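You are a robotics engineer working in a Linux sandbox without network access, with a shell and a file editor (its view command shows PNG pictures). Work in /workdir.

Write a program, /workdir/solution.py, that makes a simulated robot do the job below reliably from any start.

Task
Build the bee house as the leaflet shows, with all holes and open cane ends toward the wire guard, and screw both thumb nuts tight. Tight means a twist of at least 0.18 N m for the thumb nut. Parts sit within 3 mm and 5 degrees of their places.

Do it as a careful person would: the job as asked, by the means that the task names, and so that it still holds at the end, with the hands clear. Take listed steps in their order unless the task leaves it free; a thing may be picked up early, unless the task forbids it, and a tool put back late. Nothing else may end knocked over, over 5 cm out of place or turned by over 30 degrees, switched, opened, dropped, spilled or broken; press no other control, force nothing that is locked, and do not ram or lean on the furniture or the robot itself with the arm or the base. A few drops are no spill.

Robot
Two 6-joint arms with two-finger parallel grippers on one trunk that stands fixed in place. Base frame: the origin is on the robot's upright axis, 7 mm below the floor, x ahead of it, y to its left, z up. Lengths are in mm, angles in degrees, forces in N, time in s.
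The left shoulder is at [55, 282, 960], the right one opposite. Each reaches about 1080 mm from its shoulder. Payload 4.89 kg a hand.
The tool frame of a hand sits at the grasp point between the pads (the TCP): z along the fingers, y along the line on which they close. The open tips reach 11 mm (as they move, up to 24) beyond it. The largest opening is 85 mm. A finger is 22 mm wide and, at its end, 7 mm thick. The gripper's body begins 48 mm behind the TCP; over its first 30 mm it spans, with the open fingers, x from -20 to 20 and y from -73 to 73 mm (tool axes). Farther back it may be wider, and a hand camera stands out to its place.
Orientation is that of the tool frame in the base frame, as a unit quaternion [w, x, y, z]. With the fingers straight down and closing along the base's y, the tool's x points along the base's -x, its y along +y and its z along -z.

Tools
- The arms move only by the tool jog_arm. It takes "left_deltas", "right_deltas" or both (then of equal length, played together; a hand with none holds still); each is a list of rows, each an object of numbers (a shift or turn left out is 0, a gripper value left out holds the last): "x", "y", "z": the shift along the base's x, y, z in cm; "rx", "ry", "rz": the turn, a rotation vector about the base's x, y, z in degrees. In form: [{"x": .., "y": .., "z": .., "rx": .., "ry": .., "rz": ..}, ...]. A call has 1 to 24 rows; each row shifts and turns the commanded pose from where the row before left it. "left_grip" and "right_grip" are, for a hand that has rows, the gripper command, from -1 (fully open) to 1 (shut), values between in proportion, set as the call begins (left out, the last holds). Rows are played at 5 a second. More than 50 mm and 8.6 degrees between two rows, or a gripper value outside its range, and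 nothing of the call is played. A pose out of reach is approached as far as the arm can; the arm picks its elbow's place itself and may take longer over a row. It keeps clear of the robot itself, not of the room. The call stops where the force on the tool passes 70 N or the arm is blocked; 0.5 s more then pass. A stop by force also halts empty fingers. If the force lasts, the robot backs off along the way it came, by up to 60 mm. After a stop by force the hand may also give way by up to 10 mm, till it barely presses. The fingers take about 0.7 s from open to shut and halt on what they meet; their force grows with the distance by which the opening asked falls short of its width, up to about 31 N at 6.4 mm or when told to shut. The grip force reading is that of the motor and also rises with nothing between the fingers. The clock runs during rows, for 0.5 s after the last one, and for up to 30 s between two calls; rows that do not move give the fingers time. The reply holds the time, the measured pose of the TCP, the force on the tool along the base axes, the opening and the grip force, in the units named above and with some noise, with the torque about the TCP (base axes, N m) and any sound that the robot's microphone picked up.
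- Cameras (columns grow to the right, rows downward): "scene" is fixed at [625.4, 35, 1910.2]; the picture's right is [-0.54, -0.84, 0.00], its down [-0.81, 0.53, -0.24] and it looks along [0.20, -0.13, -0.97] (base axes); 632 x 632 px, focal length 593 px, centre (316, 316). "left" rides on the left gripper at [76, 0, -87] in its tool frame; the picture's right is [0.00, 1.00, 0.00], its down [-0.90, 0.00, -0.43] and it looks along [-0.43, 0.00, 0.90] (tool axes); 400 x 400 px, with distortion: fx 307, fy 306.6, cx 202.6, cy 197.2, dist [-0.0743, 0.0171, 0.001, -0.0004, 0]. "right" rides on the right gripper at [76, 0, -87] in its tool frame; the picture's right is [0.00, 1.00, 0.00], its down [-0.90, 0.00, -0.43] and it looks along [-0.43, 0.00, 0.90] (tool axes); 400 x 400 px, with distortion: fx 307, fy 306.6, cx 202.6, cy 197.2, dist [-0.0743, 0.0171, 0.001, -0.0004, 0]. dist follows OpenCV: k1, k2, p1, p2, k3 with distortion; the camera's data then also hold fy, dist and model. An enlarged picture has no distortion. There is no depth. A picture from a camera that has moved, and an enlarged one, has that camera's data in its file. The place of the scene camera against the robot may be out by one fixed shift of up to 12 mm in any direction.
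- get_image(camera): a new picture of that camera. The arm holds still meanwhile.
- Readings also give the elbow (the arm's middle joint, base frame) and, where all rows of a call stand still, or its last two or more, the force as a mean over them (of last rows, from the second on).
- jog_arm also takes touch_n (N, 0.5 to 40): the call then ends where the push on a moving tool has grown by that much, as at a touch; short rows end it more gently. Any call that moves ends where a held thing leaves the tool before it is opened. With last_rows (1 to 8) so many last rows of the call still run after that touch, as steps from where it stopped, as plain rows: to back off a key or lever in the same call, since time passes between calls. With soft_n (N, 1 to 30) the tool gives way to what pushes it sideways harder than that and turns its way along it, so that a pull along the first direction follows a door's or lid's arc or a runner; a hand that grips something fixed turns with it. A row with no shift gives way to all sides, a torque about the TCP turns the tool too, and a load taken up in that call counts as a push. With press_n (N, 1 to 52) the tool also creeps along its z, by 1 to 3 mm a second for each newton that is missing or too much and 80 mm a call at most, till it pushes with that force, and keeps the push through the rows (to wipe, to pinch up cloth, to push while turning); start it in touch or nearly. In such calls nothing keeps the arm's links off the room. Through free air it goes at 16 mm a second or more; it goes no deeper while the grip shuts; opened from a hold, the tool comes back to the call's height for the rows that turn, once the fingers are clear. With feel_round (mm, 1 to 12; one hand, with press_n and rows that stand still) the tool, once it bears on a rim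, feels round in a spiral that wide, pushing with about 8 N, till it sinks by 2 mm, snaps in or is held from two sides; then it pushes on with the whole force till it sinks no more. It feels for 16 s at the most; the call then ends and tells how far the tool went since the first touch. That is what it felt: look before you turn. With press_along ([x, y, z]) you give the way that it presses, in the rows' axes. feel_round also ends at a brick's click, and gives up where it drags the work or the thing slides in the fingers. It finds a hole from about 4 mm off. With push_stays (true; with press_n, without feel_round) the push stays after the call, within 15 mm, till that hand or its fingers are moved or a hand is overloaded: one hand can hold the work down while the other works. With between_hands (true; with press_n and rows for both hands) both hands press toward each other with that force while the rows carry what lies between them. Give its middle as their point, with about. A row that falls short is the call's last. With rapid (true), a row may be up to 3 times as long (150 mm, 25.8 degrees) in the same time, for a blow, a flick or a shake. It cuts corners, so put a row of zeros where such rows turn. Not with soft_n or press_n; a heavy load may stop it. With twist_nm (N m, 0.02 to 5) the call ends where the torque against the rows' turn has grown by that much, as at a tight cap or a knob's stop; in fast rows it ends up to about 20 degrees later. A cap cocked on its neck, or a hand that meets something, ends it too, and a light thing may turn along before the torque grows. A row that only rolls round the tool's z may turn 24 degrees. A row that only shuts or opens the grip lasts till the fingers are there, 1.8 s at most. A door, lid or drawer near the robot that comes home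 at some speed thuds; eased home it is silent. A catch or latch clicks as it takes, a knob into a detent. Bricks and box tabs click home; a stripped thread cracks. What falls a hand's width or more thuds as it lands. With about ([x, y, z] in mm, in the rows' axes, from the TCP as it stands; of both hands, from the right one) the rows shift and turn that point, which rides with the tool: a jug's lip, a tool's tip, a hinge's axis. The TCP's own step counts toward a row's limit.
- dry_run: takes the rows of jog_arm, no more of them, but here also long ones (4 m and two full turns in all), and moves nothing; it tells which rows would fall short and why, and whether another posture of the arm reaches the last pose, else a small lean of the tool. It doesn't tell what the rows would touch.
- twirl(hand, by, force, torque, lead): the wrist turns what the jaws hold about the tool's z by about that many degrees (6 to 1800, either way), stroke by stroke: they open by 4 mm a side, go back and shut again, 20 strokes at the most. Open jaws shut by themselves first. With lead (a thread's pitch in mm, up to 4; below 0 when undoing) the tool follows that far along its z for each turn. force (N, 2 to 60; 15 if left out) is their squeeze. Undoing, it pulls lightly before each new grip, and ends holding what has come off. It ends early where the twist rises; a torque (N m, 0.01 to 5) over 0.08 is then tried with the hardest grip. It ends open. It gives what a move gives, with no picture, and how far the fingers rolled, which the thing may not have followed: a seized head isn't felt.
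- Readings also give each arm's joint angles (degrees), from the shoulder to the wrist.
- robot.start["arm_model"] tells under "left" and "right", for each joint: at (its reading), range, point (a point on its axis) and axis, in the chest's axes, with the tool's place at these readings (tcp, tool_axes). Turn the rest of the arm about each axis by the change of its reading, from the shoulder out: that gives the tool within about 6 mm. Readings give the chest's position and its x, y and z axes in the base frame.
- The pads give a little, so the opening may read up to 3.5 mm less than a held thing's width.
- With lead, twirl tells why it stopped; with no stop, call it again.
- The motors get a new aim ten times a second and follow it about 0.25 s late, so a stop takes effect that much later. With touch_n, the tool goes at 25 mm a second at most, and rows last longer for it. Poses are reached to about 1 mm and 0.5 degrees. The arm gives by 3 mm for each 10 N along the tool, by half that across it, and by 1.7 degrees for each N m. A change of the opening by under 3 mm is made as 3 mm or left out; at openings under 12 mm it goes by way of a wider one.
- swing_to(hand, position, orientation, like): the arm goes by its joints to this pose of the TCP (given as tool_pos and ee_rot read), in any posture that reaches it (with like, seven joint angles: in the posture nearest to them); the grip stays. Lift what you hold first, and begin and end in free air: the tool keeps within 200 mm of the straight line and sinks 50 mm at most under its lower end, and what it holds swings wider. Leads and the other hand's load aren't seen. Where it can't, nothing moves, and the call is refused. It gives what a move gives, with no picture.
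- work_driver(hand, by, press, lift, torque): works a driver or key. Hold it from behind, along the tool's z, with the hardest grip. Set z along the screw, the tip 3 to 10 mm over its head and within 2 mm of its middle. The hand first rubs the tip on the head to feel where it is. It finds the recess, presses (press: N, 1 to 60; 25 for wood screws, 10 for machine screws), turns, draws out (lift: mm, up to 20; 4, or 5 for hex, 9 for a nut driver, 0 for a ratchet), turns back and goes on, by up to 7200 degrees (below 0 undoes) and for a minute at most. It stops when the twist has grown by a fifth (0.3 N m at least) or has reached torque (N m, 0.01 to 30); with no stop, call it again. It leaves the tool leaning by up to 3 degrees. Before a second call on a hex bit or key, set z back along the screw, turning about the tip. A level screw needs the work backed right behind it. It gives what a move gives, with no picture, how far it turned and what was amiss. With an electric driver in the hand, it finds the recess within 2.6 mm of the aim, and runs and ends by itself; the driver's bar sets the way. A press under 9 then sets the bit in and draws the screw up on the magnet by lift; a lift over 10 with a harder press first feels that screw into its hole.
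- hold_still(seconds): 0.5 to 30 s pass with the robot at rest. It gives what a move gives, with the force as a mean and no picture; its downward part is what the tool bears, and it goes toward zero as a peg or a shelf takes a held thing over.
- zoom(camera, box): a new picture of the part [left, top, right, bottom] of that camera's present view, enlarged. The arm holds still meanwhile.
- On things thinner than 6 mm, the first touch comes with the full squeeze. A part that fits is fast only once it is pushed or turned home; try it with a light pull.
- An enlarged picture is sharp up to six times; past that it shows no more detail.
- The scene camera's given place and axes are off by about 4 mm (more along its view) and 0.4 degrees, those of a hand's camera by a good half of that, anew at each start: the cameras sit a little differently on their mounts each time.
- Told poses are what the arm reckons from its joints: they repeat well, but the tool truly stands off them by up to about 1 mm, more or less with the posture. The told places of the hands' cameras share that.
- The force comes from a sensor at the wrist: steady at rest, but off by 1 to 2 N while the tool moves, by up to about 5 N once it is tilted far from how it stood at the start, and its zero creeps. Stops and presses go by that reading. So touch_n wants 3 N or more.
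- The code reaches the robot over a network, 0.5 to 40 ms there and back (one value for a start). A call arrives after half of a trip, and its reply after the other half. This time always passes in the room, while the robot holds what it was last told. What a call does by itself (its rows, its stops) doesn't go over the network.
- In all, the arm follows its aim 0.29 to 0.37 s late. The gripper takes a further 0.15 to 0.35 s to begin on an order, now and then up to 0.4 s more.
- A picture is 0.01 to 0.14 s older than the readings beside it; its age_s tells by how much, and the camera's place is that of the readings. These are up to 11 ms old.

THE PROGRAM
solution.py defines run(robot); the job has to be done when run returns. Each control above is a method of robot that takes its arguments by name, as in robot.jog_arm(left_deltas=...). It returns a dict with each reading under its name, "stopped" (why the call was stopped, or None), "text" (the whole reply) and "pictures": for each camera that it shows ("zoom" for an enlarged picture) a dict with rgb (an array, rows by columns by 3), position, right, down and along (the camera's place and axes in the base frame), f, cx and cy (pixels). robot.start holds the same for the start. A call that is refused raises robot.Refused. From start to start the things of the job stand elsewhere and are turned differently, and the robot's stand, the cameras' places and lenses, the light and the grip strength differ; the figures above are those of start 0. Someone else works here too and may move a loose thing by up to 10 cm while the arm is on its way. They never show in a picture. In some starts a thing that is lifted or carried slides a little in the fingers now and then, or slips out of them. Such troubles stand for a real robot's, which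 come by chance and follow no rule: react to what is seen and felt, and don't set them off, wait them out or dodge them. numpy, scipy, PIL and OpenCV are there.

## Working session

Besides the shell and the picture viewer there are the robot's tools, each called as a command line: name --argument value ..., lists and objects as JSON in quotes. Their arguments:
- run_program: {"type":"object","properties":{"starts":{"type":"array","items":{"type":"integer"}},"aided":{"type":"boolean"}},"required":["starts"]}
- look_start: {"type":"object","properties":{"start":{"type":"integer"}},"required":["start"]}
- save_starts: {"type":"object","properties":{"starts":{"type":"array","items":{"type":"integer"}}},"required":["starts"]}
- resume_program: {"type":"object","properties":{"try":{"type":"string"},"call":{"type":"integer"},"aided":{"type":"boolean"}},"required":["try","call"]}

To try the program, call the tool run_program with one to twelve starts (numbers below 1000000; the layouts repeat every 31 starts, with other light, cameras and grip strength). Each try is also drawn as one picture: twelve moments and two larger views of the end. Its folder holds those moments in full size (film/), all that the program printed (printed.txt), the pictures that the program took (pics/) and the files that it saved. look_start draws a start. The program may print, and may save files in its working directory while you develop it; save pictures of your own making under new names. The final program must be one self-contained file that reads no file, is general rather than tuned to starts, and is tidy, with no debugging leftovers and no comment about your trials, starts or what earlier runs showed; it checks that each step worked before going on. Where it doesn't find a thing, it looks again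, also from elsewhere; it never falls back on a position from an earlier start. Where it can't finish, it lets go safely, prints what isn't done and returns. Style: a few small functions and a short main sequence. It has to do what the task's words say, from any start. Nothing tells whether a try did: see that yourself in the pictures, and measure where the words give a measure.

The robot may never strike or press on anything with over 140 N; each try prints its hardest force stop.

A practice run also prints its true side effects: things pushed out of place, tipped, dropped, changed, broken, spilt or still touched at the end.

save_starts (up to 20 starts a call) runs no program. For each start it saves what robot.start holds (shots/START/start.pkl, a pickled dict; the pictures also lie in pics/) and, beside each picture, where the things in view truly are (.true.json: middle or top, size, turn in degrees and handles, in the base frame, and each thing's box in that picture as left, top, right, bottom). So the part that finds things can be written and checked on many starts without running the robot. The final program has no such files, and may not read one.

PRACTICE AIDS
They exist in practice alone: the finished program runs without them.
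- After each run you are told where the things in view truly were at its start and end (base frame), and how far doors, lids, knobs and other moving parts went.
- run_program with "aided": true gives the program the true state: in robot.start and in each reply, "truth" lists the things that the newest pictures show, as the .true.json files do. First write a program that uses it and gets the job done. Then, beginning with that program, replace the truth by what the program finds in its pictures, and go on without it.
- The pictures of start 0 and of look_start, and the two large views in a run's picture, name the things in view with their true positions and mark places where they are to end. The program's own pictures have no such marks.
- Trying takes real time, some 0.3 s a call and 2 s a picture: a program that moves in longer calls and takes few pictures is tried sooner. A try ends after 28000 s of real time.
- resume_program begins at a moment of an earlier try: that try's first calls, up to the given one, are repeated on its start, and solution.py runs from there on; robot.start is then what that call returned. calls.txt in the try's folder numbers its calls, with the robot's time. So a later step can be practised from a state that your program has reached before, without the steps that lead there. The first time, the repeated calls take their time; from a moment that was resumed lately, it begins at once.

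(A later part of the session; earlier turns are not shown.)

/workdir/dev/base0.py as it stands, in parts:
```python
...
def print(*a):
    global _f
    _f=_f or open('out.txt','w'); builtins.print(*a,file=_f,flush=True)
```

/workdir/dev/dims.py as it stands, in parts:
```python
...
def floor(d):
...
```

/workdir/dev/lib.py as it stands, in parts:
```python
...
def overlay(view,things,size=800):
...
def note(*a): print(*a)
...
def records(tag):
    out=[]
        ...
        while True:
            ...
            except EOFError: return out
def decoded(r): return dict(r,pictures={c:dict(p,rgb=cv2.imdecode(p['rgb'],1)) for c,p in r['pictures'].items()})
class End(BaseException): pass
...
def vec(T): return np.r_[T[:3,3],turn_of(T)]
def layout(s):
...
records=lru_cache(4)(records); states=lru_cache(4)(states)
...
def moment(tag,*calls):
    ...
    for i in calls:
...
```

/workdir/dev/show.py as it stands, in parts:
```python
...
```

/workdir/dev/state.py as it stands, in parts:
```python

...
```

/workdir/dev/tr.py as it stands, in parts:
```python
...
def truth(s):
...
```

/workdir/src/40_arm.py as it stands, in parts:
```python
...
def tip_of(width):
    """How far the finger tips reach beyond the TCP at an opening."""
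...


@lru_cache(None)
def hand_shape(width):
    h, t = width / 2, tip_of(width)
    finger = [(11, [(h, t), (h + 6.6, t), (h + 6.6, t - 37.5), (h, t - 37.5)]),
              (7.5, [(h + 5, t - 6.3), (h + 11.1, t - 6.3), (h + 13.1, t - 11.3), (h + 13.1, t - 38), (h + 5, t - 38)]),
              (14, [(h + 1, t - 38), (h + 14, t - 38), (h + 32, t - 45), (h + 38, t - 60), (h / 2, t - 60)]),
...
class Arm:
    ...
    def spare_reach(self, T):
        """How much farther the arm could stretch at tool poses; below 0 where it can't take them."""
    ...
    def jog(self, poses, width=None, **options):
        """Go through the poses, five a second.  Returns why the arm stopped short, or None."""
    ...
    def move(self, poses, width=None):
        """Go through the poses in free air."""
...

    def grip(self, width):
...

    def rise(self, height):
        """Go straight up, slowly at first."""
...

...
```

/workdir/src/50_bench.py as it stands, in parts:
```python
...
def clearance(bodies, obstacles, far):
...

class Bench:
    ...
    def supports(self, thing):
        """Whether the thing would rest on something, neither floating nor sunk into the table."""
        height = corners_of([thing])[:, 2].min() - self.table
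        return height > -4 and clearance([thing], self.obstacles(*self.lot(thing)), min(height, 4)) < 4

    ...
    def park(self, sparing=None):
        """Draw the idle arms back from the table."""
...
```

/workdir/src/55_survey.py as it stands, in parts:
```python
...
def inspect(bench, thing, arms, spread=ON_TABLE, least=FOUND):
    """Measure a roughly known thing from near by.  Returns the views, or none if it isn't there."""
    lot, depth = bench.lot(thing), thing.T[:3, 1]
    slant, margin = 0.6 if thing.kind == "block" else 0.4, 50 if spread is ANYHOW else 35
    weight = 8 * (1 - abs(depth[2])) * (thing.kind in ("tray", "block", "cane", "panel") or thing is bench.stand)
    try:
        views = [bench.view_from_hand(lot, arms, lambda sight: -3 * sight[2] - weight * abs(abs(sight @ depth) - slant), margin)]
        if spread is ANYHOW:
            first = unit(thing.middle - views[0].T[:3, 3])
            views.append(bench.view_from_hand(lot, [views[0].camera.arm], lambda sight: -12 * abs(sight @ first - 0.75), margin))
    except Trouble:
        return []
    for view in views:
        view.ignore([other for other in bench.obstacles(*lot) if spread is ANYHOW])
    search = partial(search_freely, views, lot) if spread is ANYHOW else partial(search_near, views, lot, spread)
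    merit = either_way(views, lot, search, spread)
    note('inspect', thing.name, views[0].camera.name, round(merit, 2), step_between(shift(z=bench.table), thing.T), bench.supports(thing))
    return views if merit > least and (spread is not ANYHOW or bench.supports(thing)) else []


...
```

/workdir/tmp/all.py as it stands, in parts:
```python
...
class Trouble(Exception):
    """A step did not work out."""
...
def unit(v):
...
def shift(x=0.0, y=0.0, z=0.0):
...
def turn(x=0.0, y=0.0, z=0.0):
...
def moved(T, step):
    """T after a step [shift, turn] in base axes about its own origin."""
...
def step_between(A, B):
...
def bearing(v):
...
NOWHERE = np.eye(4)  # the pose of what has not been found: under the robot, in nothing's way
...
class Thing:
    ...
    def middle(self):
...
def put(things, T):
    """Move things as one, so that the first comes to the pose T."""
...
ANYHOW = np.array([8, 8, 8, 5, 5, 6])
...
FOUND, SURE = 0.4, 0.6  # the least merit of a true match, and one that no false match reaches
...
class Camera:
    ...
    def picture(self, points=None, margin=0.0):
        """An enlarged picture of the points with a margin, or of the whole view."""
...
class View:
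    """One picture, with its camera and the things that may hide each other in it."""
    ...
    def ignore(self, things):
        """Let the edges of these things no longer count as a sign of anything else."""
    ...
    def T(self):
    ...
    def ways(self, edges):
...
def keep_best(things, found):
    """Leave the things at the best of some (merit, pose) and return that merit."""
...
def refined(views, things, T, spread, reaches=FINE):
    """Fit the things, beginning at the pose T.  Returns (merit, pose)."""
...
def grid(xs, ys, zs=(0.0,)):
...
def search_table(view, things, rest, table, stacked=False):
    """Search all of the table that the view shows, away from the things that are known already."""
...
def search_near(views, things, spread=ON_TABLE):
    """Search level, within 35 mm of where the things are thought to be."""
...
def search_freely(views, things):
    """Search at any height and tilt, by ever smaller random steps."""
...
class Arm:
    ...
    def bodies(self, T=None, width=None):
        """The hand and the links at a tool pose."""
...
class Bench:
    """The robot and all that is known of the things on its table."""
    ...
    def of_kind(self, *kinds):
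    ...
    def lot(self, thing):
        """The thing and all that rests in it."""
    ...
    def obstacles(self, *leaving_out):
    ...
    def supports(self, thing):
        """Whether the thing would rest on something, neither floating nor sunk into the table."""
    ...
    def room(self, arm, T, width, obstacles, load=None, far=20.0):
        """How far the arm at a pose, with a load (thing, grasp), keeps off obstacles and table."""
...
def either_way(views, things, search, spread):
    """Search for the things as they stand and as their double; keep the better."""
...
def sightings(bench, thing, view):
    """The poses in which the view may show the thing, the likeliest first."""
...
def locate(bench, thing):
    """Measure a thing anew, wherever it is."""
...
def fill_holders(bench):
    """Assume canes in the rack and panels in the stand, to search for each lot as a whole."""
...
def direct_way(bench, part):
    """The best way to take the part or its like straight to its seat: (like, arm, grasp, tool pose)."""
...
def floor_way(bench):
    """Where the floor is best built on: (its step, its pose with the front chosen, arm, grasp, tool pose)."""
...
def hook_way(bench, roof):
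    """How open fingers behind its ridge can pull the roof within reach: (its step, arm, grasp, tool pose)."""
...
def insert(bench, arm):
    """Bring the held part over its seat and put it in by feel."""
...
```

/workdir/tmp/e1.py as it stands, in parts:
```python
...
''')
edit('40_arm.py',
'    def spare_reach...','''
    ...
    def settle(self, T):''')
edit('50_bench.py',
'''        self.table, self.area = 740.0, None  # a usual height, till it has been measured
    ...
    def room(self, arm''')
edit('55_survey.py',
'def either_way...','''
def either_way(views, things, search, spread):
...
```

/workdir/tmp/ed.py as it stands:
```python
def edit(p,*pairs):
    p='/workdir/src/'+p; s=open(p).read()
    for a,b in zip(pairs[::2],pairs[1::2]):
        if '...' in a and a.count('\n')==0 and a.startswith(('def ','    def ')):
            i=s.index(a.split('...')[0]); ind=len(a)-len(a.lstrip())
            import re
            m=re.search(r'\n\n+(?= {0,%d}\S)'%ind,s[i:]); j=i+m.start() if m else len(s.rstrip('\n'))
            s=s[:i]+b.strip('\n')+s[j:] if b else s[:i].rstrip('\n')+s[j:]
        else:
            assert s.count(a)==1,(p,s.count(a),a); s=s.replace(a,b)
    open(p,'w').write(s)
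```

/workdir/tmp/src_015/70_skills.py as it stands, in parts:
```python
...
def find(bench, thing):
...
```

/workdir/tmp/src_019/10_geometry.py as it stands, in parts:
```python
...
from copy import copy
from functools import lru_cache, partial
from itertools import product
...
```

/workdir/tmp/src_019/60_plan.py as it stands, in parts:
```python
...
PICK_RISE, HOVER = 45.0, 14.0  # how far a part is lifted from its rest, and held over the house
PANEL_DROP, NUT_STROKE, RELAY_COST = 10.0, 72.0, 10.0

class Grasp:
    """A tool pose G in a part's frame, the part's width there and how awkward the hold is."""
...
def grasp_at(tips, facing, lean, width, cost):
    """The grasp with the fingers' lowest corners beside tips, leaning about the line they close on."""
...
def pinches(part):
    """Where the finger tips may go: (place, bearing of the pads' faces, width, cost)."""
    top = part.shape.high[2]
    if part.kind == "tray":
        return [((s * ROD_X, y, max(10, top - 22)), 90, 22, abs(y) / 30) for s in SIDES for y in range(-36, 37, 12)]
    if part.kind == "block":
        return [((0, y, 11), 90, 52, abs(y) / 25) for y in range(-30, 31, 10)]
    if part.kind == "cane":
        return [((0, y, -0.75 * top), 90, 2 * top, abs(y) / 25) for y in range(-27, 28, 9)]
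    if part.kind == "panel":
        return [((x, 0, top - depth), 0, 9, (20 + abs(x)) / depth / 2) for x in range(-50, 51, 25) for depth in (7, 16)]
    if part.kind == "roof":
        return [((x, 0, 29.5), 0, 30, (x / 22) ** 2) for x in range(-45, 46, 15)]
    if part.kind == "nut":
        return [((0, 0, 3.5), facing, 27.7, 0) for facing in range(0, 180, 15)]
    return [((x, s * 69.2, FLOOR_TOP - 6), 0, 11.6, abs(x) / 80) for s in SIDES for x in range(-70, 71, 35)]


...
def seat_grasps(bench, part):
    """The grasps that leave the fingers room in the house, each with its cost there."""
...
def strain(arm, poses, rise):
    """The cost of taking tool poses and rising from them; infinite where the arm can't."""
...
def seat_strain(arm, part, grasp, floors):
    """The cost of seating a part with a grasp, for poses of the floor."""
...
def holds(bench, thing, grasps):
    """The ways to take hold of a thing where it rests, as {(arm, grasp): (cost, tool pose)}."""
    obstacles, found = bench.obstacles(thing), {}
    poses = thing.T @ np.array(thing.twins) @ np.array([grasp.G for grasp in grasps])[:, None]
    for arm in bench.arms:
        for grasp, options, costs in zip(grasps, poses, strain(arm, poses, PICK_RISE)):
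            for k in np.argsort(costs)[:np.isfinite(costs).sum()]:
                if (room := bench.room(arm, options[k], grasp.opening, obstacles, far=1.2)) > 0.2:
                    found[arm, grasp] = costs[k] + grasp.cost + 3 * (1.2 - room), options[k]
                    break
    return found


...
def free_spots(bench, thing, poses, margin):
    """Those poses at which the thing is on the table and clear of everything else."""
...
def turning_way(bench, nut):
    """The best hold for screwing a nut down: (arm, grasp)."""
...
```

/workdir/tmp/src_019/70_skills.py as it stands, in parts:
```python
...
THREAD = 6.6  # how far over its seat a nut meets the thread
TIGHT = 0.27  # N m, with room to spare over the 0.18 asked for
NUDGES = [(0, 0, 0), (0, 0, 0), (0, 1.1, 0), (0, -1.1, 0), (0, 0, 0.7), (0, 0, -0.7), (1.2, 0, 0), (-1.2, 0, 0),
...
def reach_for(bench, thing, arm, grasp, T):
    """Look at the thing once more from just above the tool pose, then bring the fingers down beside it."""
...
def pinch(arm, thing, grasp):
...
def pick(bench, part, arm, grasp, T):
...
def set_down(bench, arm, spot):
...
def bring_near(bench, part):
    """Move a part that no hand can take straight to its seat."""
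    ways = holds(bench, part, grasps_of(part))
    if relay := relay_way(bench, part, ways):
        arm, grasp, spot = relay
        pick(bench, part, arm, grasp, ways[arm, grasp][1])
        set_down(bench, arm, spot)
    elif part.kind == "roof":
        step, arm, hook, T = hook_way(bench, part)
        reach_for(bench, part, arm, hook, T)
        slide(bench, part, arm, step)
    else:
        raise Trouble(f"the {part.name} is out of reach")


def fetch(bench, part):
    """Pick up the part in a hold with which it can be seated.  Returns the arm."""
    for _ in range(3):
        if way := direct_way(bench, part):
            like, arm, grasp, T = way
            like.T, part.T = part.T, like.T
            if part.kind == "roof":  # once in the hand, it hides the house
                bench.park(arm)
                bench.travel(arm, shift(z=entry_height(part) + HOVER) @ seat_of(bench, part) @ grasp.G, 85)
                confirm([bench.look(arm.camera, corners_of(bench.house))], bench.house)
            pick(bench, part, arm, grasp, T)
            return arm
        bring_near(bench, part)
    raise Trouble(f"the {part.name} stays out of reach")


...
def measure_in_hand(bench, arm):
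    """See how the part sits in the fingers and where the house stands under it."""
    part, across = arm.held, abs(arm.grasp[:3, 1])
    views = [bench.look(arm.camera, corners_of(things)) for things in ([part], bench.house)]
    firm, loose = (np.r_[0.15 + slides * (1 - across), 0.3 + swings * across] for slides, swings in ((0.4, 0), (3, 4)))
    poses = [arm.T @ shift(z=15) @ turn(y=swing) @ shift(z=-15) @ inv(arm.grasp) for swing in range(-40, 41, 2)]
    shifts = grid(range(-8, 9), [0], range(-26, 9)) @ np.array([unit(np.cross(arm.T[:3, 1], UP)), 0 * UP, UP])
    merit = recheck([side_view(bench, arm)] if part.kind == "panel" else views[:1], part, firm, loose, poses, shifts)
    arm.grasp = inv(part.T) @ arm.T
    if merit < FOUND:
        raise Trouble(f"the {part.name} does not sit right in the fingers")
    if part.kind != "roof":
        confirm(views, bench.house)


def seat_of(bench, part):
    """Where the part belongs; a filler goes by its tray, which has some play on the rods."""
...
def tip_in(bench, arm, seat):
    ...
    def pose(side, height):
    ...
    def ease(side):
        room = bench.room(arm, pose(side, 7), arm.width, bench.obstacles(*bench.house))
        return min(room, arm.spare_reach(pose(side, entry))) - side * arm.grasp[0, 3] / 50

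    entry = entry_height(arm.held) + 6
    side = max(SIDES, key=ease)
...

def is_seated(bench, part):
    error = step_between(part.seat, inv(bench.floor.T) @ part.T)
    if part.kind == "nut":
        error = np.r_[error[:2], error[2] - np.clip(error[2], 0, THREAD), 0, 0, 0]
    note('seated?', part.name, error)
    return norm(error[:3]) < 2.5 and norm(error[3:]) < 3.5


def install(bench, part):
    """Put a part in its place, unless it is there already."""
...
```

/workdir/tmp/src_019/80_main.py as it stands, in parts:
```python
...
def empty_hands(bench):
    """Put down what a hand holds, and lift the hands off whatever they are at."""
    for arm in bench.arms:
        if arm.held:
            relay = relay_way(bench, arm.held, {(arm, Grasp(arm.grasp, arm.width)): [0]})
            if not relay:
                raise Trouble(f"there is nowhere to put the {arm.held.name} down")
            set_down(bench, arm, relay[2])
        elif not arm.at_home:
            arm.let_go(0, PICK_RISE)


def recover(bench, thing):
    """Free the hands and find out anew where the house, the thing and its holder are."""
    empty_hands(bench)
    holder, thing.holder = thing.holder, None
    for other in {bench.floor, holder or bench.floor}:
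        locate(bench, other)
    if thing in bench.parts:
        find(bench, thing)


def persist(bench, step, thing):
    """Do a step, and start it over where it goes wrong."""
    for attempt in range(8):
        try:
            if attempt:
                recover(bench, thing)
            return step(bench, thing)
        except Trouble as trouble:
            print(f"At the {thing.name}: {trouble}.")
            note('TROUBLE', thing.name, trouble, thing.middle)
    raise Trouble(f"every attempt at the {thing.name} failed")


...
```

```bash
cd /workdir && grep -h recheck runs/019_*/out.txt | sed 's/[][]/ /g' | awk '{n=NF; z=$(n-3); m1=$(n-7); m2=$(n-6); if (m2>m1+0.12) print $0}' | cut -c1-120
```

```text
 196 497s  recheck thick cane 0.6 0.87   0.02 -0.17 -1.6  -2.05 -0.   -0.01 
 296 702s  recheck thin cane 0.53 0.8   0.05  1.71 -3.99 -1.27  0.04 -0.06 
 303 714s  recheck thin cane 0.56 0.82   0.01 -2.8  -0.08 -0.03 -0.    0.   
 290 655s  recheck thin cane 0.61 0.78   0.02  2.54 -1.76 -0.04  0.14  0.01 
 296 665s  recheck thin cane 0.38 0.72   0.01 -3.4  -0.62 -0.05  0.    0.   
 141 365s  recheck yellow tray 0.11 0.67   -0.21  -6.55 -14.92 -17.71   0.26   0.17 
 358 827s  recheck wire guard 0.51 0.77   0.12 -0.07 -1.62 -0.12  0.2   0.32 
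 168 403s  recheck thick cane 0.46 0.61   0.12  1.3  -3.08  0.52  0.13 -0.12 
 174 412s  recheck thick cane 0.67 0.87  -0.   -1.24 -0.41 -0.04  0.    0.01 
 250 565s  recheck thin cane 0.57 0.73   0.07  1.31 -2.11 -0.79  0.04 -0.1  
 289 634s  recheck thin cane 0.62 0.78  -0.   -1.35  0.03 -0.02 -0.    0.05 
 324 715s  recheck wire guard 0.58 0.72  -0.21 -0.41 -1.08 -0.32 -0.33 -0.24 
 402 908s  recheck roof 0.29 0.82  -1.15  0.31 -2.58  0.53 -0.74  0.28 
 271 658s  recheck thick cane 0.53 0.86   0.07 -0.72 -0.2  -3.48 -0.    0.14 
 288 697s  recheck blue tray 0.51 0.79  -0.15  0.16 -2.56 -2.15  0.4   0.11 
 413 972s  recheck wire guard 0.29 0.84  -0.06 -0.33 -5.2  -0.24  0.14  0.11 
 443 1043s  recheck back panel 0.16 0.89  -16.12   0.22  -6.88   0.29   8.03  -0.01 
 309 710s  recheck thin cane 0.76 0.89  -0.01  0.08 -0.33 -0.04 -0.    0.05 
 114 298s  recheck drilled block 0.61 0.88   0.05  1.75 -2.06  4.62 -0.06 -0.03 
 174 424s  recheck thick cane 0.52 0.82   0.   -0.47 -1.83 -0.46  0.03  0.04 
 297 708s  recheck thin cane 0.58 0.8  -0.01 -1.52 -0.12 -0.03 -0.    0.04 
 326 769s  recheck thin cane 0.65 0.79   0.04  2.08 -0.48 -1.59  0.15  0.13 
 332 779s  recheck thin cane 0.64 0.82   0.01 -1.   -0.28 -0.03  0.   -0.03 
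 84 227s  recheck green tray 0.53 0.75  -0.14 -1.73 -1.68 -3.51  0.34  0.03 
 154 386s  recheck yellow tray 0.27 0.67    0.06  -5.18 -12.46 -14.89   0.4    0.17 
 205 491s  recheck thick cane 0.64 0.79   0.05  0.77 -3.54  5.46  0.02  0.09 
 233 552s  recheck thick cane 0.66 0.83   0.03  0.87 -2.45  1.31 -0.    0.1  
 272 628s  recheck thin cane 0.56 0.85   0.02 -0.92 -3.37  3.11 -0.04  0.02 
 277 636s  recheck thin cane 0.55 0.86   0.01  1.22 -1.96  6.05 -0.04  0.08 
 313 708s  recheck thin cane 0.69 0.81   0.01  2.43 -4.61  3.98  0.    0.04 
 320 719s  recheck thin cane 0.49 0.84   0.01 -2.98 -0.29 -0.02  0.   -0.06 
```

```bash
cd /workdir/tmp && cat > e2.py <<'E'
from ed import edit
edit('60_plan.py',
'PANEL_DROP, NUT_STROKE, RELAY_COST = 10.0, 72.0, 10.0','PANEL_DROP, NUT_STROKE, RELAY_COST = 15.0, 72.0, 10.0',
'return [((x, 0, top - depth), 0, 9, (20 + abs(x)) / depth / 2) for x in range(-50, 51, 25) for depth in (7, 16)]',
'return [((x, 0, top - 18), 0, 9, abs(x) / 20) for x in range(-50, 51, 25)]',
'''@lru_cache(None)
def grasps_of(part):
    grasps = [grasp_at(tips, facing + flip, lean, width, cost)
              for (tips, facing, width, cost), flip, lean in product(pinches(part), (0, 180), range(-48, 49, 12))]
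''','''def tipping_grasps(part, rest, other):
    """Slanting grasps in which a quarter turn of the hand takes a small part from one rest to the other."""
    half, downs = (part.shape.high - part.shape.low) / 2, -rest[2, :3] - other[2, :3]
    closing = np.cross(rest[2, :3], other[2, :3])
    tips, width = part.shape.middle + downs * np.minimum(30 - half, half - 9), 2 * half @ abs(closing)
    return [Grasp(pointing(tips, tips + downs, side * closing) @ turn(y=lean) @ shift(z=-tip_of(width)), width, 4)
            for side in SIDES for lean in (-10, 0, 10) if 1 < width < 70]


@lru_cache(None)
def grasps_of(part):
    grasps = [grasp_at(tips, facing + flip, lean, width, cost)
              for (tips, facing, width, cost), flip, lean in product(pinches(part), (0, 180), range(-48, 49, 12))]
''',
'''                if (room := bench.room(arm, options[k], grasp.opening, obstacles, far=1.2)) > 0.2:
''','''                rooms = (bench.room(arm, shift(z=z) @ options[k], grasp.opening, obstacles, far=1.2) for z in (0, 22, PICK_RISE))
                if (room := next(rooms)) > 0.2 and min(rooms) > 0.2:
''',
'def relay_way...','''
def relay_way(bench, part, rest, legs):
    """Where the part can be put down at rest by a hold of the first leg, and taken by one of the second.

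    A leg is {(arm, grasp): (cost, ...)}.  Returns (arm, grasp, spot), or None."""
    places = grid(np.arange(500, 1100, 30), np.arange(-720, 721, 30), [bench.table])
    spots = np.array([shift(*place) @ turn(z=47 * k + yaw) @ rest for k, place in enumerate(places) for yaw in (0, 90, 180, 270)])
    spots = spots[free_spots(bench, part, spots, 12)]
    costs = [np.reshape([cost + strain(arm, spots @ grasp.G, PICK_RISE) for (arm, grasp), (cost, *_) in leg.items()],
                        (len(leg), len(spots))) for leg in legs]
    totals = sum(leg.min(0, initial=np.inf) for leg in costs)
    for k in np.argsort(totals)[:np.isfinite(totals).sum()]:
        chosen = [list(leg)[leg_costs[:, k].argmin()] for leg, leg_costs in zip(legs, costs)]
        if all(bench.room(arm, shift(z=10) @ spots[k] @ grasp.G, grasp.opening, bench.obstacles(part), far=10) >= 10 for arm, grasp in chosen):
            note('relay', part.name, [arm.name for arm, _ in chosen], round(totals[k], 1), step_between(np.eye(4), spots[k]))
            return *chosen[0], spots[k]
    return None


def relays(bench, part):
    """The relays that bring a part nearer to being seated, the most useful first: (rest, first holds, next holds)."""
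    upright, lying = part.rests[0], min(part.rests, key=lambda rest: norm((part.T @ part.twins - rest)[:, 2, :3], axis=1).min())
    seating = {(arm, grasp): [grasp.cost + cost + seat_strain(arm, part, grasp, bench.floor.T)]
               for arm in bench.arms for grasp, cost in seat_grasps(bench, part).items()}
    yield upright, holds(bench, part, grasps_of(part) + tipping_grasps(part, lying, upright)), seating
    for rest in part.rests[1:]:
        if (first := tipping_grasps(part, lying, rest)) and (second := tipping_grasps(part, rest, upright)):
            yield rest, holds(bench, part, first), {hold: [0] for hold in product(bench.arms, second)}
''')
edit('40_arm.py','def pointing...','''
def pointing(start, end, y=(0.31, 0.57, 0.76)):
    z = unit(end - start)
    x = unit(np.cross(y, z))
    return np.vstack([np.c_[x, np.cross(z, x), z, start], [0, 0, 0, 1]])
''')
edit('70_skills.py',
'TIGHT = 0.27  # N m, with room to spare over the 0.18 asked for','TIGHT = 0.21  # N m, with room to spare over the 0.18 asked for',
'''    ways = holds(bench, part, grasps_of(part))
    if relay := relay_way(bench, part, ways):
        arm, grasp, spot = relay
        pick(bench, part, arm, grasp, ways[arm, grasp][1])
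        set_down(bench, arm, spot)
    elif part.kind == "roof":
''','''    for rest, *legs in relays(bench, part):
        if legs[0] and (relay := relay_way(bench, part, rest, legs)):
            arm, grasp, spot = relay
            pick(bench, part, arm, grasp, legs[0][arm, grasp][1])
            return set_down(bench, arm, spot)
    if part.kind == "roof":
''',
'    for _ in range(3):\n        if way := direct_way','    for _ in range(5):\n        if way := direct_way',
'''    firm, loose = (np.r_[0.15 + slides * (1 - across), 0.3 + swings * across] for slides, swings in ((0.4, 0), (3, 4)))
''','''    drift = 0.15 if part.kind == "cane" else 3
    firm = np.r_[0.15 + 0.4 * (1 - across), 0.3, 0.3, 0.3]
    loose = np.r_[0.15 + [drift, drift, 3] * (1 - across), 0.3 + 4 * across]
''',
'shifts = grid(range(-8, 9), [0], range(-26, 9))','shifts = grid(drift * np.linspace(-2.5, 2.5, 15), [0], range(-26, 9))',
'def tighten...','''
def stroke(arm, nut, grasp):
    """Turn the nut by one swing of the hand, and follow it down.  Returns the twist that it stood against."""
    def twist():
        return (arm.torque + np.cross(arm.T[:3, 3] - nut.T[:3, 3], arm.force) / 1000)[2]

    def swing():
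        return bearing((inv(nut.T) @ arm.aim @ inv(grasp.G))[:3, 0])

    def arc(end):
        return [nut.T @ turn(z=yaw) @ grasp.G for yaw in np.linspace(swing(), end, 2 + int(abs(end - swing()) / 6))[1:]]

    arm.move(arc(NUT_STROKE / 2))
    pinch(arm, nut, grasp)
    if arm.jog(arc(-NUT_STROKE / 2), twist_nm=TIGHT + 0.05):
        note('stopped', round(swing()), round(twist(), 2))
        arm.jog(arc(swing() - 16))  # a stop lets the hand spring back
    loaded, load = twist(), arm.force
    arm.grip(grasp.width + 10)
    note('stroke', round(swing()), round(loaded - twist(), 2), load - arm.force, nut.T[:3, 3])
    nut.T = shift(*0.05 * (load - arm.force)[:2], (swing() - NUT_STROKE / 2) / 360) @ nut.T
    return loaded - twist()


def tighten(bench, nut):
    """Screw a nut down its rod till it has twice stood against the full twist."""
    install(bench, nut)
    arm, grasp = turning_way(bench, nut)
    nut.T = shift(*nut.T[:3, 3]) @ turn(z=bearing(bench.floor.T[:3, 0]))
    reach_for(bench, nut, arm, grasp, nut.T @ grasp.G)
    tight = 0
    for _ in range(45):
        tight += stroke(arm, nut, grasp) > TIGHT
        nut.T = shift(z=max(0, seat_of(bench, nut)[2, 3] - nut.T[2, 3])) @ nut.T
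        if tight == 2:
            return arm.rise(PICK_RISE)
    raise Trouble("the thumb nut does not get tight")
''',
'''        room = bench.room(arm, pose(side, 7), arm.width, bench.obstacles(*bench.house))
        return min(room, arm.spare_reach(pose(side, entry))) - side * arm.grasp[0, 3] / 50
''','''        room = bench.room(arm, pose(side, 7), arm.width, bench.obstacles(*bench.house))
        inside = bench.room(arm, pose(side, 7), 13, bench.house, far=2)
        return min(room, 10 * inside, arm.spare_reach(pose(side, entry))) - side * arm.grasp[0, 3] / 50
''',
'def is_seated...','''
def is_seated(bench, part):
    error = min((step_between(part.seat, inv(bench.floor.T) @ T) for T in part.T @ part.twins), key=norm)
    if part.kind == "nut":
        error = np.r_[error[:2], error[2] - np.clip(error[2], 0, THREAD), error[3:5] / 2, 0]
    note('seated?', part.name, error)
    return norm(error[:3]) < (3.8 if part.kind == "panel" else 2.5) and norm(error[3:]) < 3.5
''')
edit('80_main.py',
'relay = relay_way(bench, arm.held, {(arm, Grasp(arm.grasp, arm.width)): [0]})','relay = relay_way(bench, arm.held, rest_of(arm.held), [{(arm, Grasp(arm.grasp, arm.width)): [0]}])',
'''    if thing in bench.parts:
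        find(bench, thing)''','''    if thing in bench.parts:
        locate(bench, thing)''')
E
python e2.py
```

```text
(no output)
```

```bash
cd /workdir/tmp && cat > e3.py <<'E'
from ed import edit
edit('60_plan.py',
'''def relays(bench, part):''','''def rest_of(part):
    """The rest that is nearest to how the part lies now."""
    return min(part.rests, key=lambda rest: norm((part.T @ part.twins - rest)[:, 2, :3], axis=1).min())


def relays(bench, part):''',
'part.rests[0], min(part.rests, key=lambda rest: norm((part.T @ part.twins - rest)[:, 2, :3], axis=1).min())','part.rests[0], rest_of(part)')
edit('70_skills.py','arm.jog(arc(swing() - 16))','arm.jog(arc(max(swing() - 16, -NUT_STROKE / 2)))')
E
python e3.py; cd ..; grep -h 'seated? \(wire\|back\)' runs/019_*/out.txt | awk '$0 !~ /[0-9][0-9][0-9]\./' | cut -c1-100
cat > dev/coarse.py <<'E'
from lib import *
import lib
for s in eval(sys.argv[1]):
    class R: start=load(s)
    t0=time.time(); b=Bench(R); fill_holders(b); T=truth(s); res=[]
    v=View(R.start['pictures']['scene'],b.scene,b.things+[x for a in b.arms for x in a.bodies()])
    for t in [b.leaflet,*b.of_kind("roof", "floor"), b.rack, *b.of_kind("tray"), b.stand, *b.of_kind("block", "nut")]:
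        m=search_table(v,b.lot(t),t.rests[0],740.); tr=[x for x in T if t.name.split()[-1] in x['name']]
        d=min([norm(np.subtract(x['centre'],t.middle)[:2]) for x in tr],default=None)
        res.append('%s%2d%s'%(t.name[0],m*100,' ' if d is None or d<30 else '!'))
        if m<FOUND: put(b.lot(t),NOWHERE)
        else: v.ignore(b.lot(t))
    print('%6d'%s,' '.join(res),'%.0fs'%(time.time()-t0),flush=True)
    cv2.imwrite(f'/workdir/tmp/co{s}.png',overlay(v,b.things,632)[...,::-1])
E
(cd dev && python coarse.py "range(16)" > ../tmp/o1.txt 2>&1 &) ; timeout 560 python tmp/study2.py "range(31)"; cat tmp/o1.txt
```

```text
[408 945s] seated? wire guard [ 0.   -0.    0.62  0.    0.    0.  ]
[436 1012s] seated? back panel [-0.   -0.   -0.32 -0.    0.   -0.  ]
[370 837s] seated? wire guard [ 0.    0.    0.12  0.   -0.   -0.  ]
[398 904s] seated? back panel [-0.   -0.   -0.98 -0.    0.   -0.  ]
[371 858s] seated? wire guard [ 0.   -0.   -0.52  0.    0.    0.  ]
[399 926s] seated? back panel [ 0.   -0.   -0.67 -0.   -0.   -0.  ]
[337 745s] seated? wire guard [0.01 0.   1.47 0.   0.   0.  ]
[363 808s] seated? back panel [ 0.    0.    0.49 -0.   -0.   -0.  ]
[349 798s] seated? wire guard [ 0.   -0.   -1.06 -0.    0.    0.  ]
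[377 866s] seated? back panel [ 0.   0.  -0.8 -0.  -0.   0. ]
[427 1005s] seated? wire guard [-0.    0.    0.17 -0.   -0.   -0.  ]
[454 1071s] seated? back panel [-0.    0.01  2.66 -0.    0.    0.  ]
[470 1119s] seated? back panel [ 11.94 -99.35 -69.79  18.85 -21.76  -3.65]
[408 924s] seated? wire guard [-0.    0.   -0.81 -0.   -0.    0.  ]
[436 989s] seated? back panel [-0.    0.   -1.08 -0.    0.   -0.  ]
[376 871s] seated? wire guard [-0.    0.    0.26 -0.   -0.   -0.  ]
[402 935s] seated? back panel [ 0.   -0.   -0.31 -0.   -0.    0.  ]
[396 921s] seated? wire guard [ 0.   -0.    0.95 -0.   -0.   -0.  ]
[399 922s] seated? wire guard [-0.   -0.   -0.76  0.    0.    0.  ]
[539 1287s] seated? back panel [-0.  -0.  -0.1  0.  -0.  -0. ]Traceback (most recent call last):
  File "/workdir/tmp/study2.py", line 15, in <module>
    r=relay_way(b,p,holds(b,p,grasps_of(p)))
TypeError: relay_way() missing 1 required positional argument: 'legs'
```

```bash
cd /workdir && cat > tmp/study2.py <<'E'
import sys; sys.path.insert(0,'dev')
import lib
from lib import *
lib.note=lambda *a:None
tumble=len(sys.argv)>2
for s in eval(sys.argv[1]):
    b=layout(s); t0=time.time(); out=[]; rnd=np.random.default_rng(s)
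    try: step,F,arm,g,T=floor_way(b)
    except Trouble as e: print(s,e); continue
    b.floor.T=F; t2=time.time()-t0
    for p in b.parts:
        tag=''
        if tumble and p.kind in('nut','block') and p.T[2,3]>1:
            k=rnd.integers(1,len(p.rests)); p.T=shift(*p.middle[:2],b.table)@turn(z=rnd.uniform(0,360))@p.rests[k]; tag='(%d)'%k
        for _ in range(5):
            w=direct_way(b,p)
            if w or p.T[2,3]<1: break
            r=None
            for rest,*legs in relays(b,p):
                if legs[0] and (r:=relay_way(b,p,rest,legs)): break
            if r: p.T,p.holder=r[2],None; tag+=r[0].name[0]+'>'
            elif p.kind=='roof':
                try: st,a,g,T=hook_way(b,p); p.T=moved(p.T,st); tag+='h%d@%d>'%(norm(st),round(np.degrees(np.arccos(-g.G[2,2].clip(-1,1)))))
                except Trouble: break
            else: break
        if w:
            like,arm,g,T=w; like.T,like.holder=p.T,p.holder
            out.append(tag+arm.name[0].upper()+'%d'%round(np.degrees(np.arccos(-g.G[2,2].clip(-1,1)))))
        else: out.append(tag+('XXX' if p.T[2,3]>1 else '?'))
        p.T,p.holder=b.floor.T@p.seat,b.floor
    print('%2d'%s,'%3d %3d %3d |'%tuple(step[[0,1,5]]),' '.join(out),'%.0f %.0fs'%(t2,time.time()-t0),flush=True)
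E
timeout 570 python tmp/study2.py "range(31)" t; cat tmp/o1.txt
```

```text
 0 -11 -22  24 | R24 (3)R36 (2)r>R12 l>R24 R12 R24 R24 R12 R24 R12 R12 R12 R12 l>R12 L36 L48 R12 (1)r>R12 (1)r>R12 18 42s
 1 -22  22 -24 | R24 (2)R12 (2)r>R12 l>R24 R12 R24 R24 R12 R24 R12 R12 R0 R12 r>R12 R24 L36 R12 (2)r>r>R0 (2)r>r>R24 19 48s
 2   0   0   0 | R24 (3)R24 (1)r>R0 L24 R12 R24 R24 R12 R24 R12 R12 R0 R12 R12 L36 l>R36 R12 (1)r>R12 (1)r>R0 17 42s
 3   0   0   0 | L24 (3)L36 (1)r>R24 L24 L24 L24 L24 L12 L24 L24 L12 L0 L12 L12 L12 L12 R36 (2)r>l>L24 (2)r>l>L0 16 45s
 4 -44   0  24 | R24 (3)R24 (3)R24 L24 R12 R24 R24 r>R12 R24 R12 R12 R12 R12 l>R12 L24 L48 h79@30>R48 (2)r>l>L12 (1)XXX 17 46s
 5 -22   0  24 | R24 (3)R36 (3)R12 l>R24 R12 R24 R24 R12 R24 R12 R12 R0 R12 l>R12 L36 L48 R0 (2)r>r>R0 (1)r>R12 19 46s
 6   0  44  24 | R24 (2)r>R12 (2)R12 l>R24 R12 R24 R24 R12 R24 R12 R12 R0 R12 R12 L36 L48 R0 (2)r>r>R0 ? 28 52s
 7 -44   0  12 | L24 (3)R36 (2)r>R12 L24 R12 R24 R24 L12 R24 R12 R12 R12 R12 l>R12 L12 L36 R24 (2)r>l>L0 (1)r>R12 17 45s
 8   0   0   0 | R24 (3)R12 (1)r>r>R12 L24 R12 R24 R24 R12 R24 R12 R24 R12 R24 R12 L24 L48 h45@18>r>L36 (2)r>l>L12 (2)r>r>R24 15 43s
 9   0   0   0 | L24 (2)r>R12 (3)R24 L24 L12 R24 R24 r>R12 L24 L12 R24 R12 R24 L24 L12 L48 h94@30>r>L24 (2)r>l>L12 (2)r>l>R12 14 39s
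10 -11  22   0 | R24 (3)L36 (3)R24 L24 L12 R24 R24 r>R12 L24 L12 L12 R24 R24 l>R12 L12 L48 h35@18>r>L24 (2)r>l>L12 (1)XXX 14 36s
11   0   0   0 | L12 (1)r>R12 (1)r>R12 L24 R12 R12 R12 R12 R24 R12 R12 R0 R0 R12 L48 L24 R0 (2)r>l>R0 (1)r>R12 16 40s
12   0   0   0 | L24 (2)R48 (1)r>R36 L24 L24 L24 L24 R12 L24 L36 L24 L12 L12 R12 L12 L24 R24 (1)r>L24 (1)XXX 16 33s
     0 l51  r80  f89  c67  g83  y92  b86  p88  d84  d82  t79  t74  38s
     1 l49  r88  f87  c53  g74  y80  b87  p80  d77  d18! t76  t75  37s
     2 l64  r78  f89  c70  g62  y83  b92  p86  d91  d81  t83  t82  32s
     3 l62  r91  f89  c65  g76  y89  b87  p79  d30  d30  t75  t72  40s
     4 l59  r92  f85  c68  g85  y82  b91  p88  d84  d74  t83  t76  48s
     5 l49  r22  f91  c69  g78  y72  b79  p77  d41! d38! t73  t71  39s
     6 l62  r91  f90  c55  g72  y80  b75  p85  d93  d80  t35  t35  35s
     7 l71  r93  f82  c67  g85  y86  b88  p90  d83  d79  t83  t83  49s
     8 l57  r91  f92  c66  g80  y86  b85  p81  d93  d87  t75  t76  42s
     9 l79  r82  f84  c68  g82  y86  b84  p82  d92  d88  t79  t73  53s
    10 l51  r90  f91  c63  g82  y83  b84  p81  d45  d21! t82  t77  35s
    11 l66  r81  f89  c53  g80  y83  b69  p73  d74  d43! t72  t33  34s
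    12 l87  r67  f84  c67  g80  y84  b 0! p34  d90  d78  t80  t73  47s
    13 l69  r93  f87  c51  g59  y71  b79  p86  d88  d78  t83  t32  39s
```

```bash
cd /workdir && cat > tmp/t2.py <<'E'
import sys; sys.path.insert(0,"/workdir/dev")
from lib import *
ims=[]
for tag,call,name,k in eval(sys.argv[1]):
    L=records(tag); print(tag,[(i,L[i][1]['camera']) for i in range(call-3,call+12) if L[i][0]=='zoom'])
    b,arm,vs=moment(tag,call); t=[p for p in b.parts if p.name==name][k]; t0=time.time(); t.holder=None
    Ts=sightings(b,t,vs[0]); print('%.0fs'%(time.time()-t0))
    if Ts: t.T=Ts[0]
    ims.append(overlay(vs[0],[t],500))
    hand=[i for i in range(call+1,call+8) if L[i][0]=='zoom' and L[i][1]['camera']!='scene'][:2]
    if Ts and hand:
        b,arm,vs=moment(tag,*hand); t.T=Ts[0]; t0=time.time()
        for v in vs: v.ignore(b.obstacles(t))
        m=either_way(vs,[t],partial(search_freely,vs,[t]),ANYHOW); print(m,vec(t.T),b.table,b.supports(t),'%.0fs'%(time.time()-t0))
        ims+=[overlay(v,[t],500) for v in vs]
    while len(ims)%3: ims.append(ims[0]*0)
cv2.imwrite('/workdir/tmp/a.png',np.vstack([np.hstack(ims[i:i+3]) for i in range(0,len(ims),3)])[...,::-1])
E
timeout 570 python tmp/t2.py "[('019:64',314,'wire guard',0),('019:75',428,'back panel',0),('019:74',455,'thumb nut',1)]"
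```

```text
019:64 [(311, 'right'), (314, 'scene'), (316, 'left'), (318, 'left'), (324, 'right')]
FIND wire guard scene 0.21 [830 249   0   0   0 -74] 0.86 [920 145   4  13 121 121] 0.37 [818 316  -7   0   2   6] 0.81 [920 145   4  13 121 121]
13s
either [0.7  0.51 0.46]
0.702734399111166 [919.99 145.03 736.54  12.76 120.91 120.41] 731.6853064737837 True 14s
019:75 [(425, 'right'), (428, 'scene'), (429, 'scene'), (431, 'left'), (433, 'left'), (437, 'right')]
FIND back panel scene 0.18 [ 810 -141    0    0    0  -74] 0.71 [ 830  -60    5   28 -111 -111] 0.18 [ 807 -218   20    2    0  -90] 0.66 [777  34   8  88  22  22]
22s
either [0.]
0.0 [ 830.47  -59.81  739.01   28.05 -111.47 -111.47] 734.5116078892991 True 1s
019:74 [(452, 'left'), (455, 'scene'), (457, 'right'), (459, 'right'), (464, 'right')]
FIND thumb nut scene 0.59 [ 761 -598    0    0    0  -90] 0.45 [ 769 -602   14   50  -93  -93] 0.74 [ 762 -602   15  127  127    0] 0.54 [ 761 -599   -1    0    0  -90] 0.41 [ 765 -609   14   25 -121 -109] 0.68 [ 762 -602   15  127  127   -1]
28s
either [0.69 0.76 0.69]
0.7620320855614974 [ 761.83 -602.97  726.27   -1.54   -1.53  -97.5 ] 731.3789546237664 False 5s
```

View /workdir/tmp/a.png

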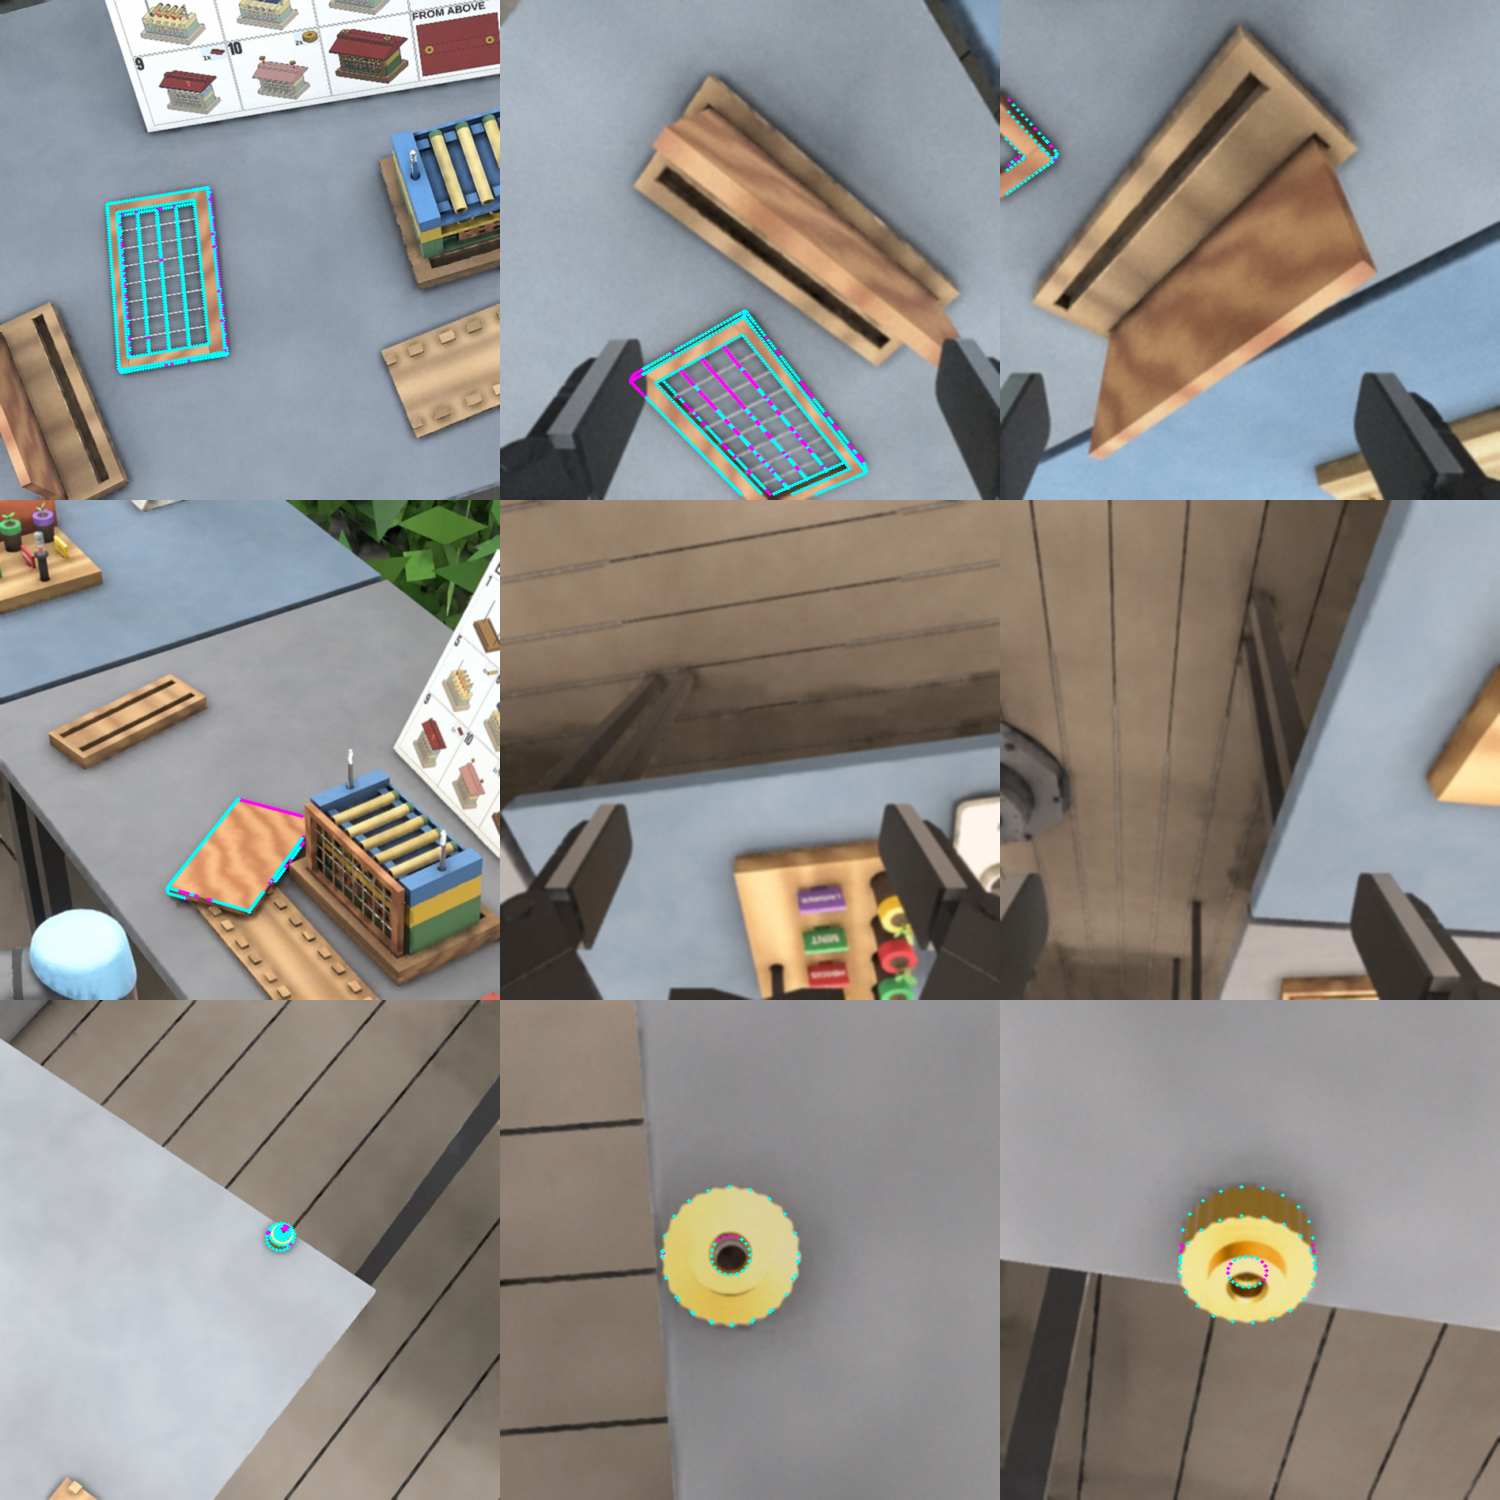

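```bash
cd /workdir/tmp && cat > e4.py <<'E'
from ed import edit
edit('55_survey.py',
'def either_way...','''
def either_way(bench, views, things, spread):
    """Search for the things as they stand and as their double; keep the better and return its merit."""
    def rated(merit):
        return merit * (spread is not ANYHOW or bench.supports(first)), first.T

    first, found = things[0], []
    for T in first.T @ first.doubles:
        put(things, T)
        found.append(rated(search_freely(views, things) if spread is ANYHOW else search_near(views, things, spread)))
    found += [rated(refined(views, things, T @ double, spread)[0]) for _, T in found for double in first.doubles[1:]]
    note('either', np.array([m for m, _ in found]))
    return keep_best(things, found)
''',
'''    search = partial(search_freely, views, lot) if spread is ANYHOW else partial(search_near, views, lot, spread)
    merit = either_way(views, lot, search, spread)
''','''    merit = either_way(bench, views, lot, spread)
''',
'return views if merit > least and (spread is not ANYHOW or bench.supports(thing)) else []','return views if merit > least else []')
edit('50_bench.py','return height > -4 and clearance([thing], self.obstacles(*self.lot(thing)), min(height, 4)) < 4','return height > -3 and clearance([thing], self.obstacles(*self.lot(thing)), min(height, 3)) < 3')
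edit('10_geometry.py','from functools import lru_cache, partial','from functools import lru_cache')
E
python e4.py; cd ..; grep -n partial src/*.py; sed -i 's/m=either_way(vs,\[t\],partial(search_freely,vs,\[t\]),ANYHOW)/m=either_way(b,vs,[t],ANYHOW)/' tmp/t2.py; python tmp/t2.py "[('019:74',455,'thumb nut',1)]"
cat >> dev/wrap.py <<'E'
def _nut_truth(bench, nut):
    r = bench.robot
    class Z:
        def zoom(s, **k): s.rep = r.zoom(**k); return s.rep
    z = bench.scene.robot = Z(); bench.scene.picture(nut.T[None, :3, 3], 1); bench.scene.robot = r
    note('NUT', [x for x in z.rep.get('truth') or [] if 'nut' in x['name']])
_tighten = tighten
def tighten(bench, nut):
    _tighten(bench, nut)
    if 'truth' in bench.robot.start: bench.park(); _nut_truth(bench, nut)
E
sed -i 's/for attempt in range(8)/for attempt in range(6)/' src/80_main.py; dev/build.sh dev; rm -rf tmp/src_023; cp -r src tmp/src_023
```

```text
019:74 [(452, 'left'), (455, 'scene'), (457, 'right'), (459, 'right'), (464, 'right')]
FIND thumb nut scene 0.59 [ 761 -598    0    0    0  -90] 0.45 [ 769 -602   14   50  -93  -93] 0.74 [ 762 -602   15  127  127    0] 0.54 [ 761 -599   -1    0    0  -90] 0.41 [ 765 -609   14   25 -121 -109] 0.68 [ 762 -602   15  127  127   -1]
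30s
either [0.69 0.   0.62 0.69]
0.6918781725888326 [ 762.   -602.31  746.68  135.64  116.84   -1.85] 731.3789546237664 True 5s
1781 solution.py
```

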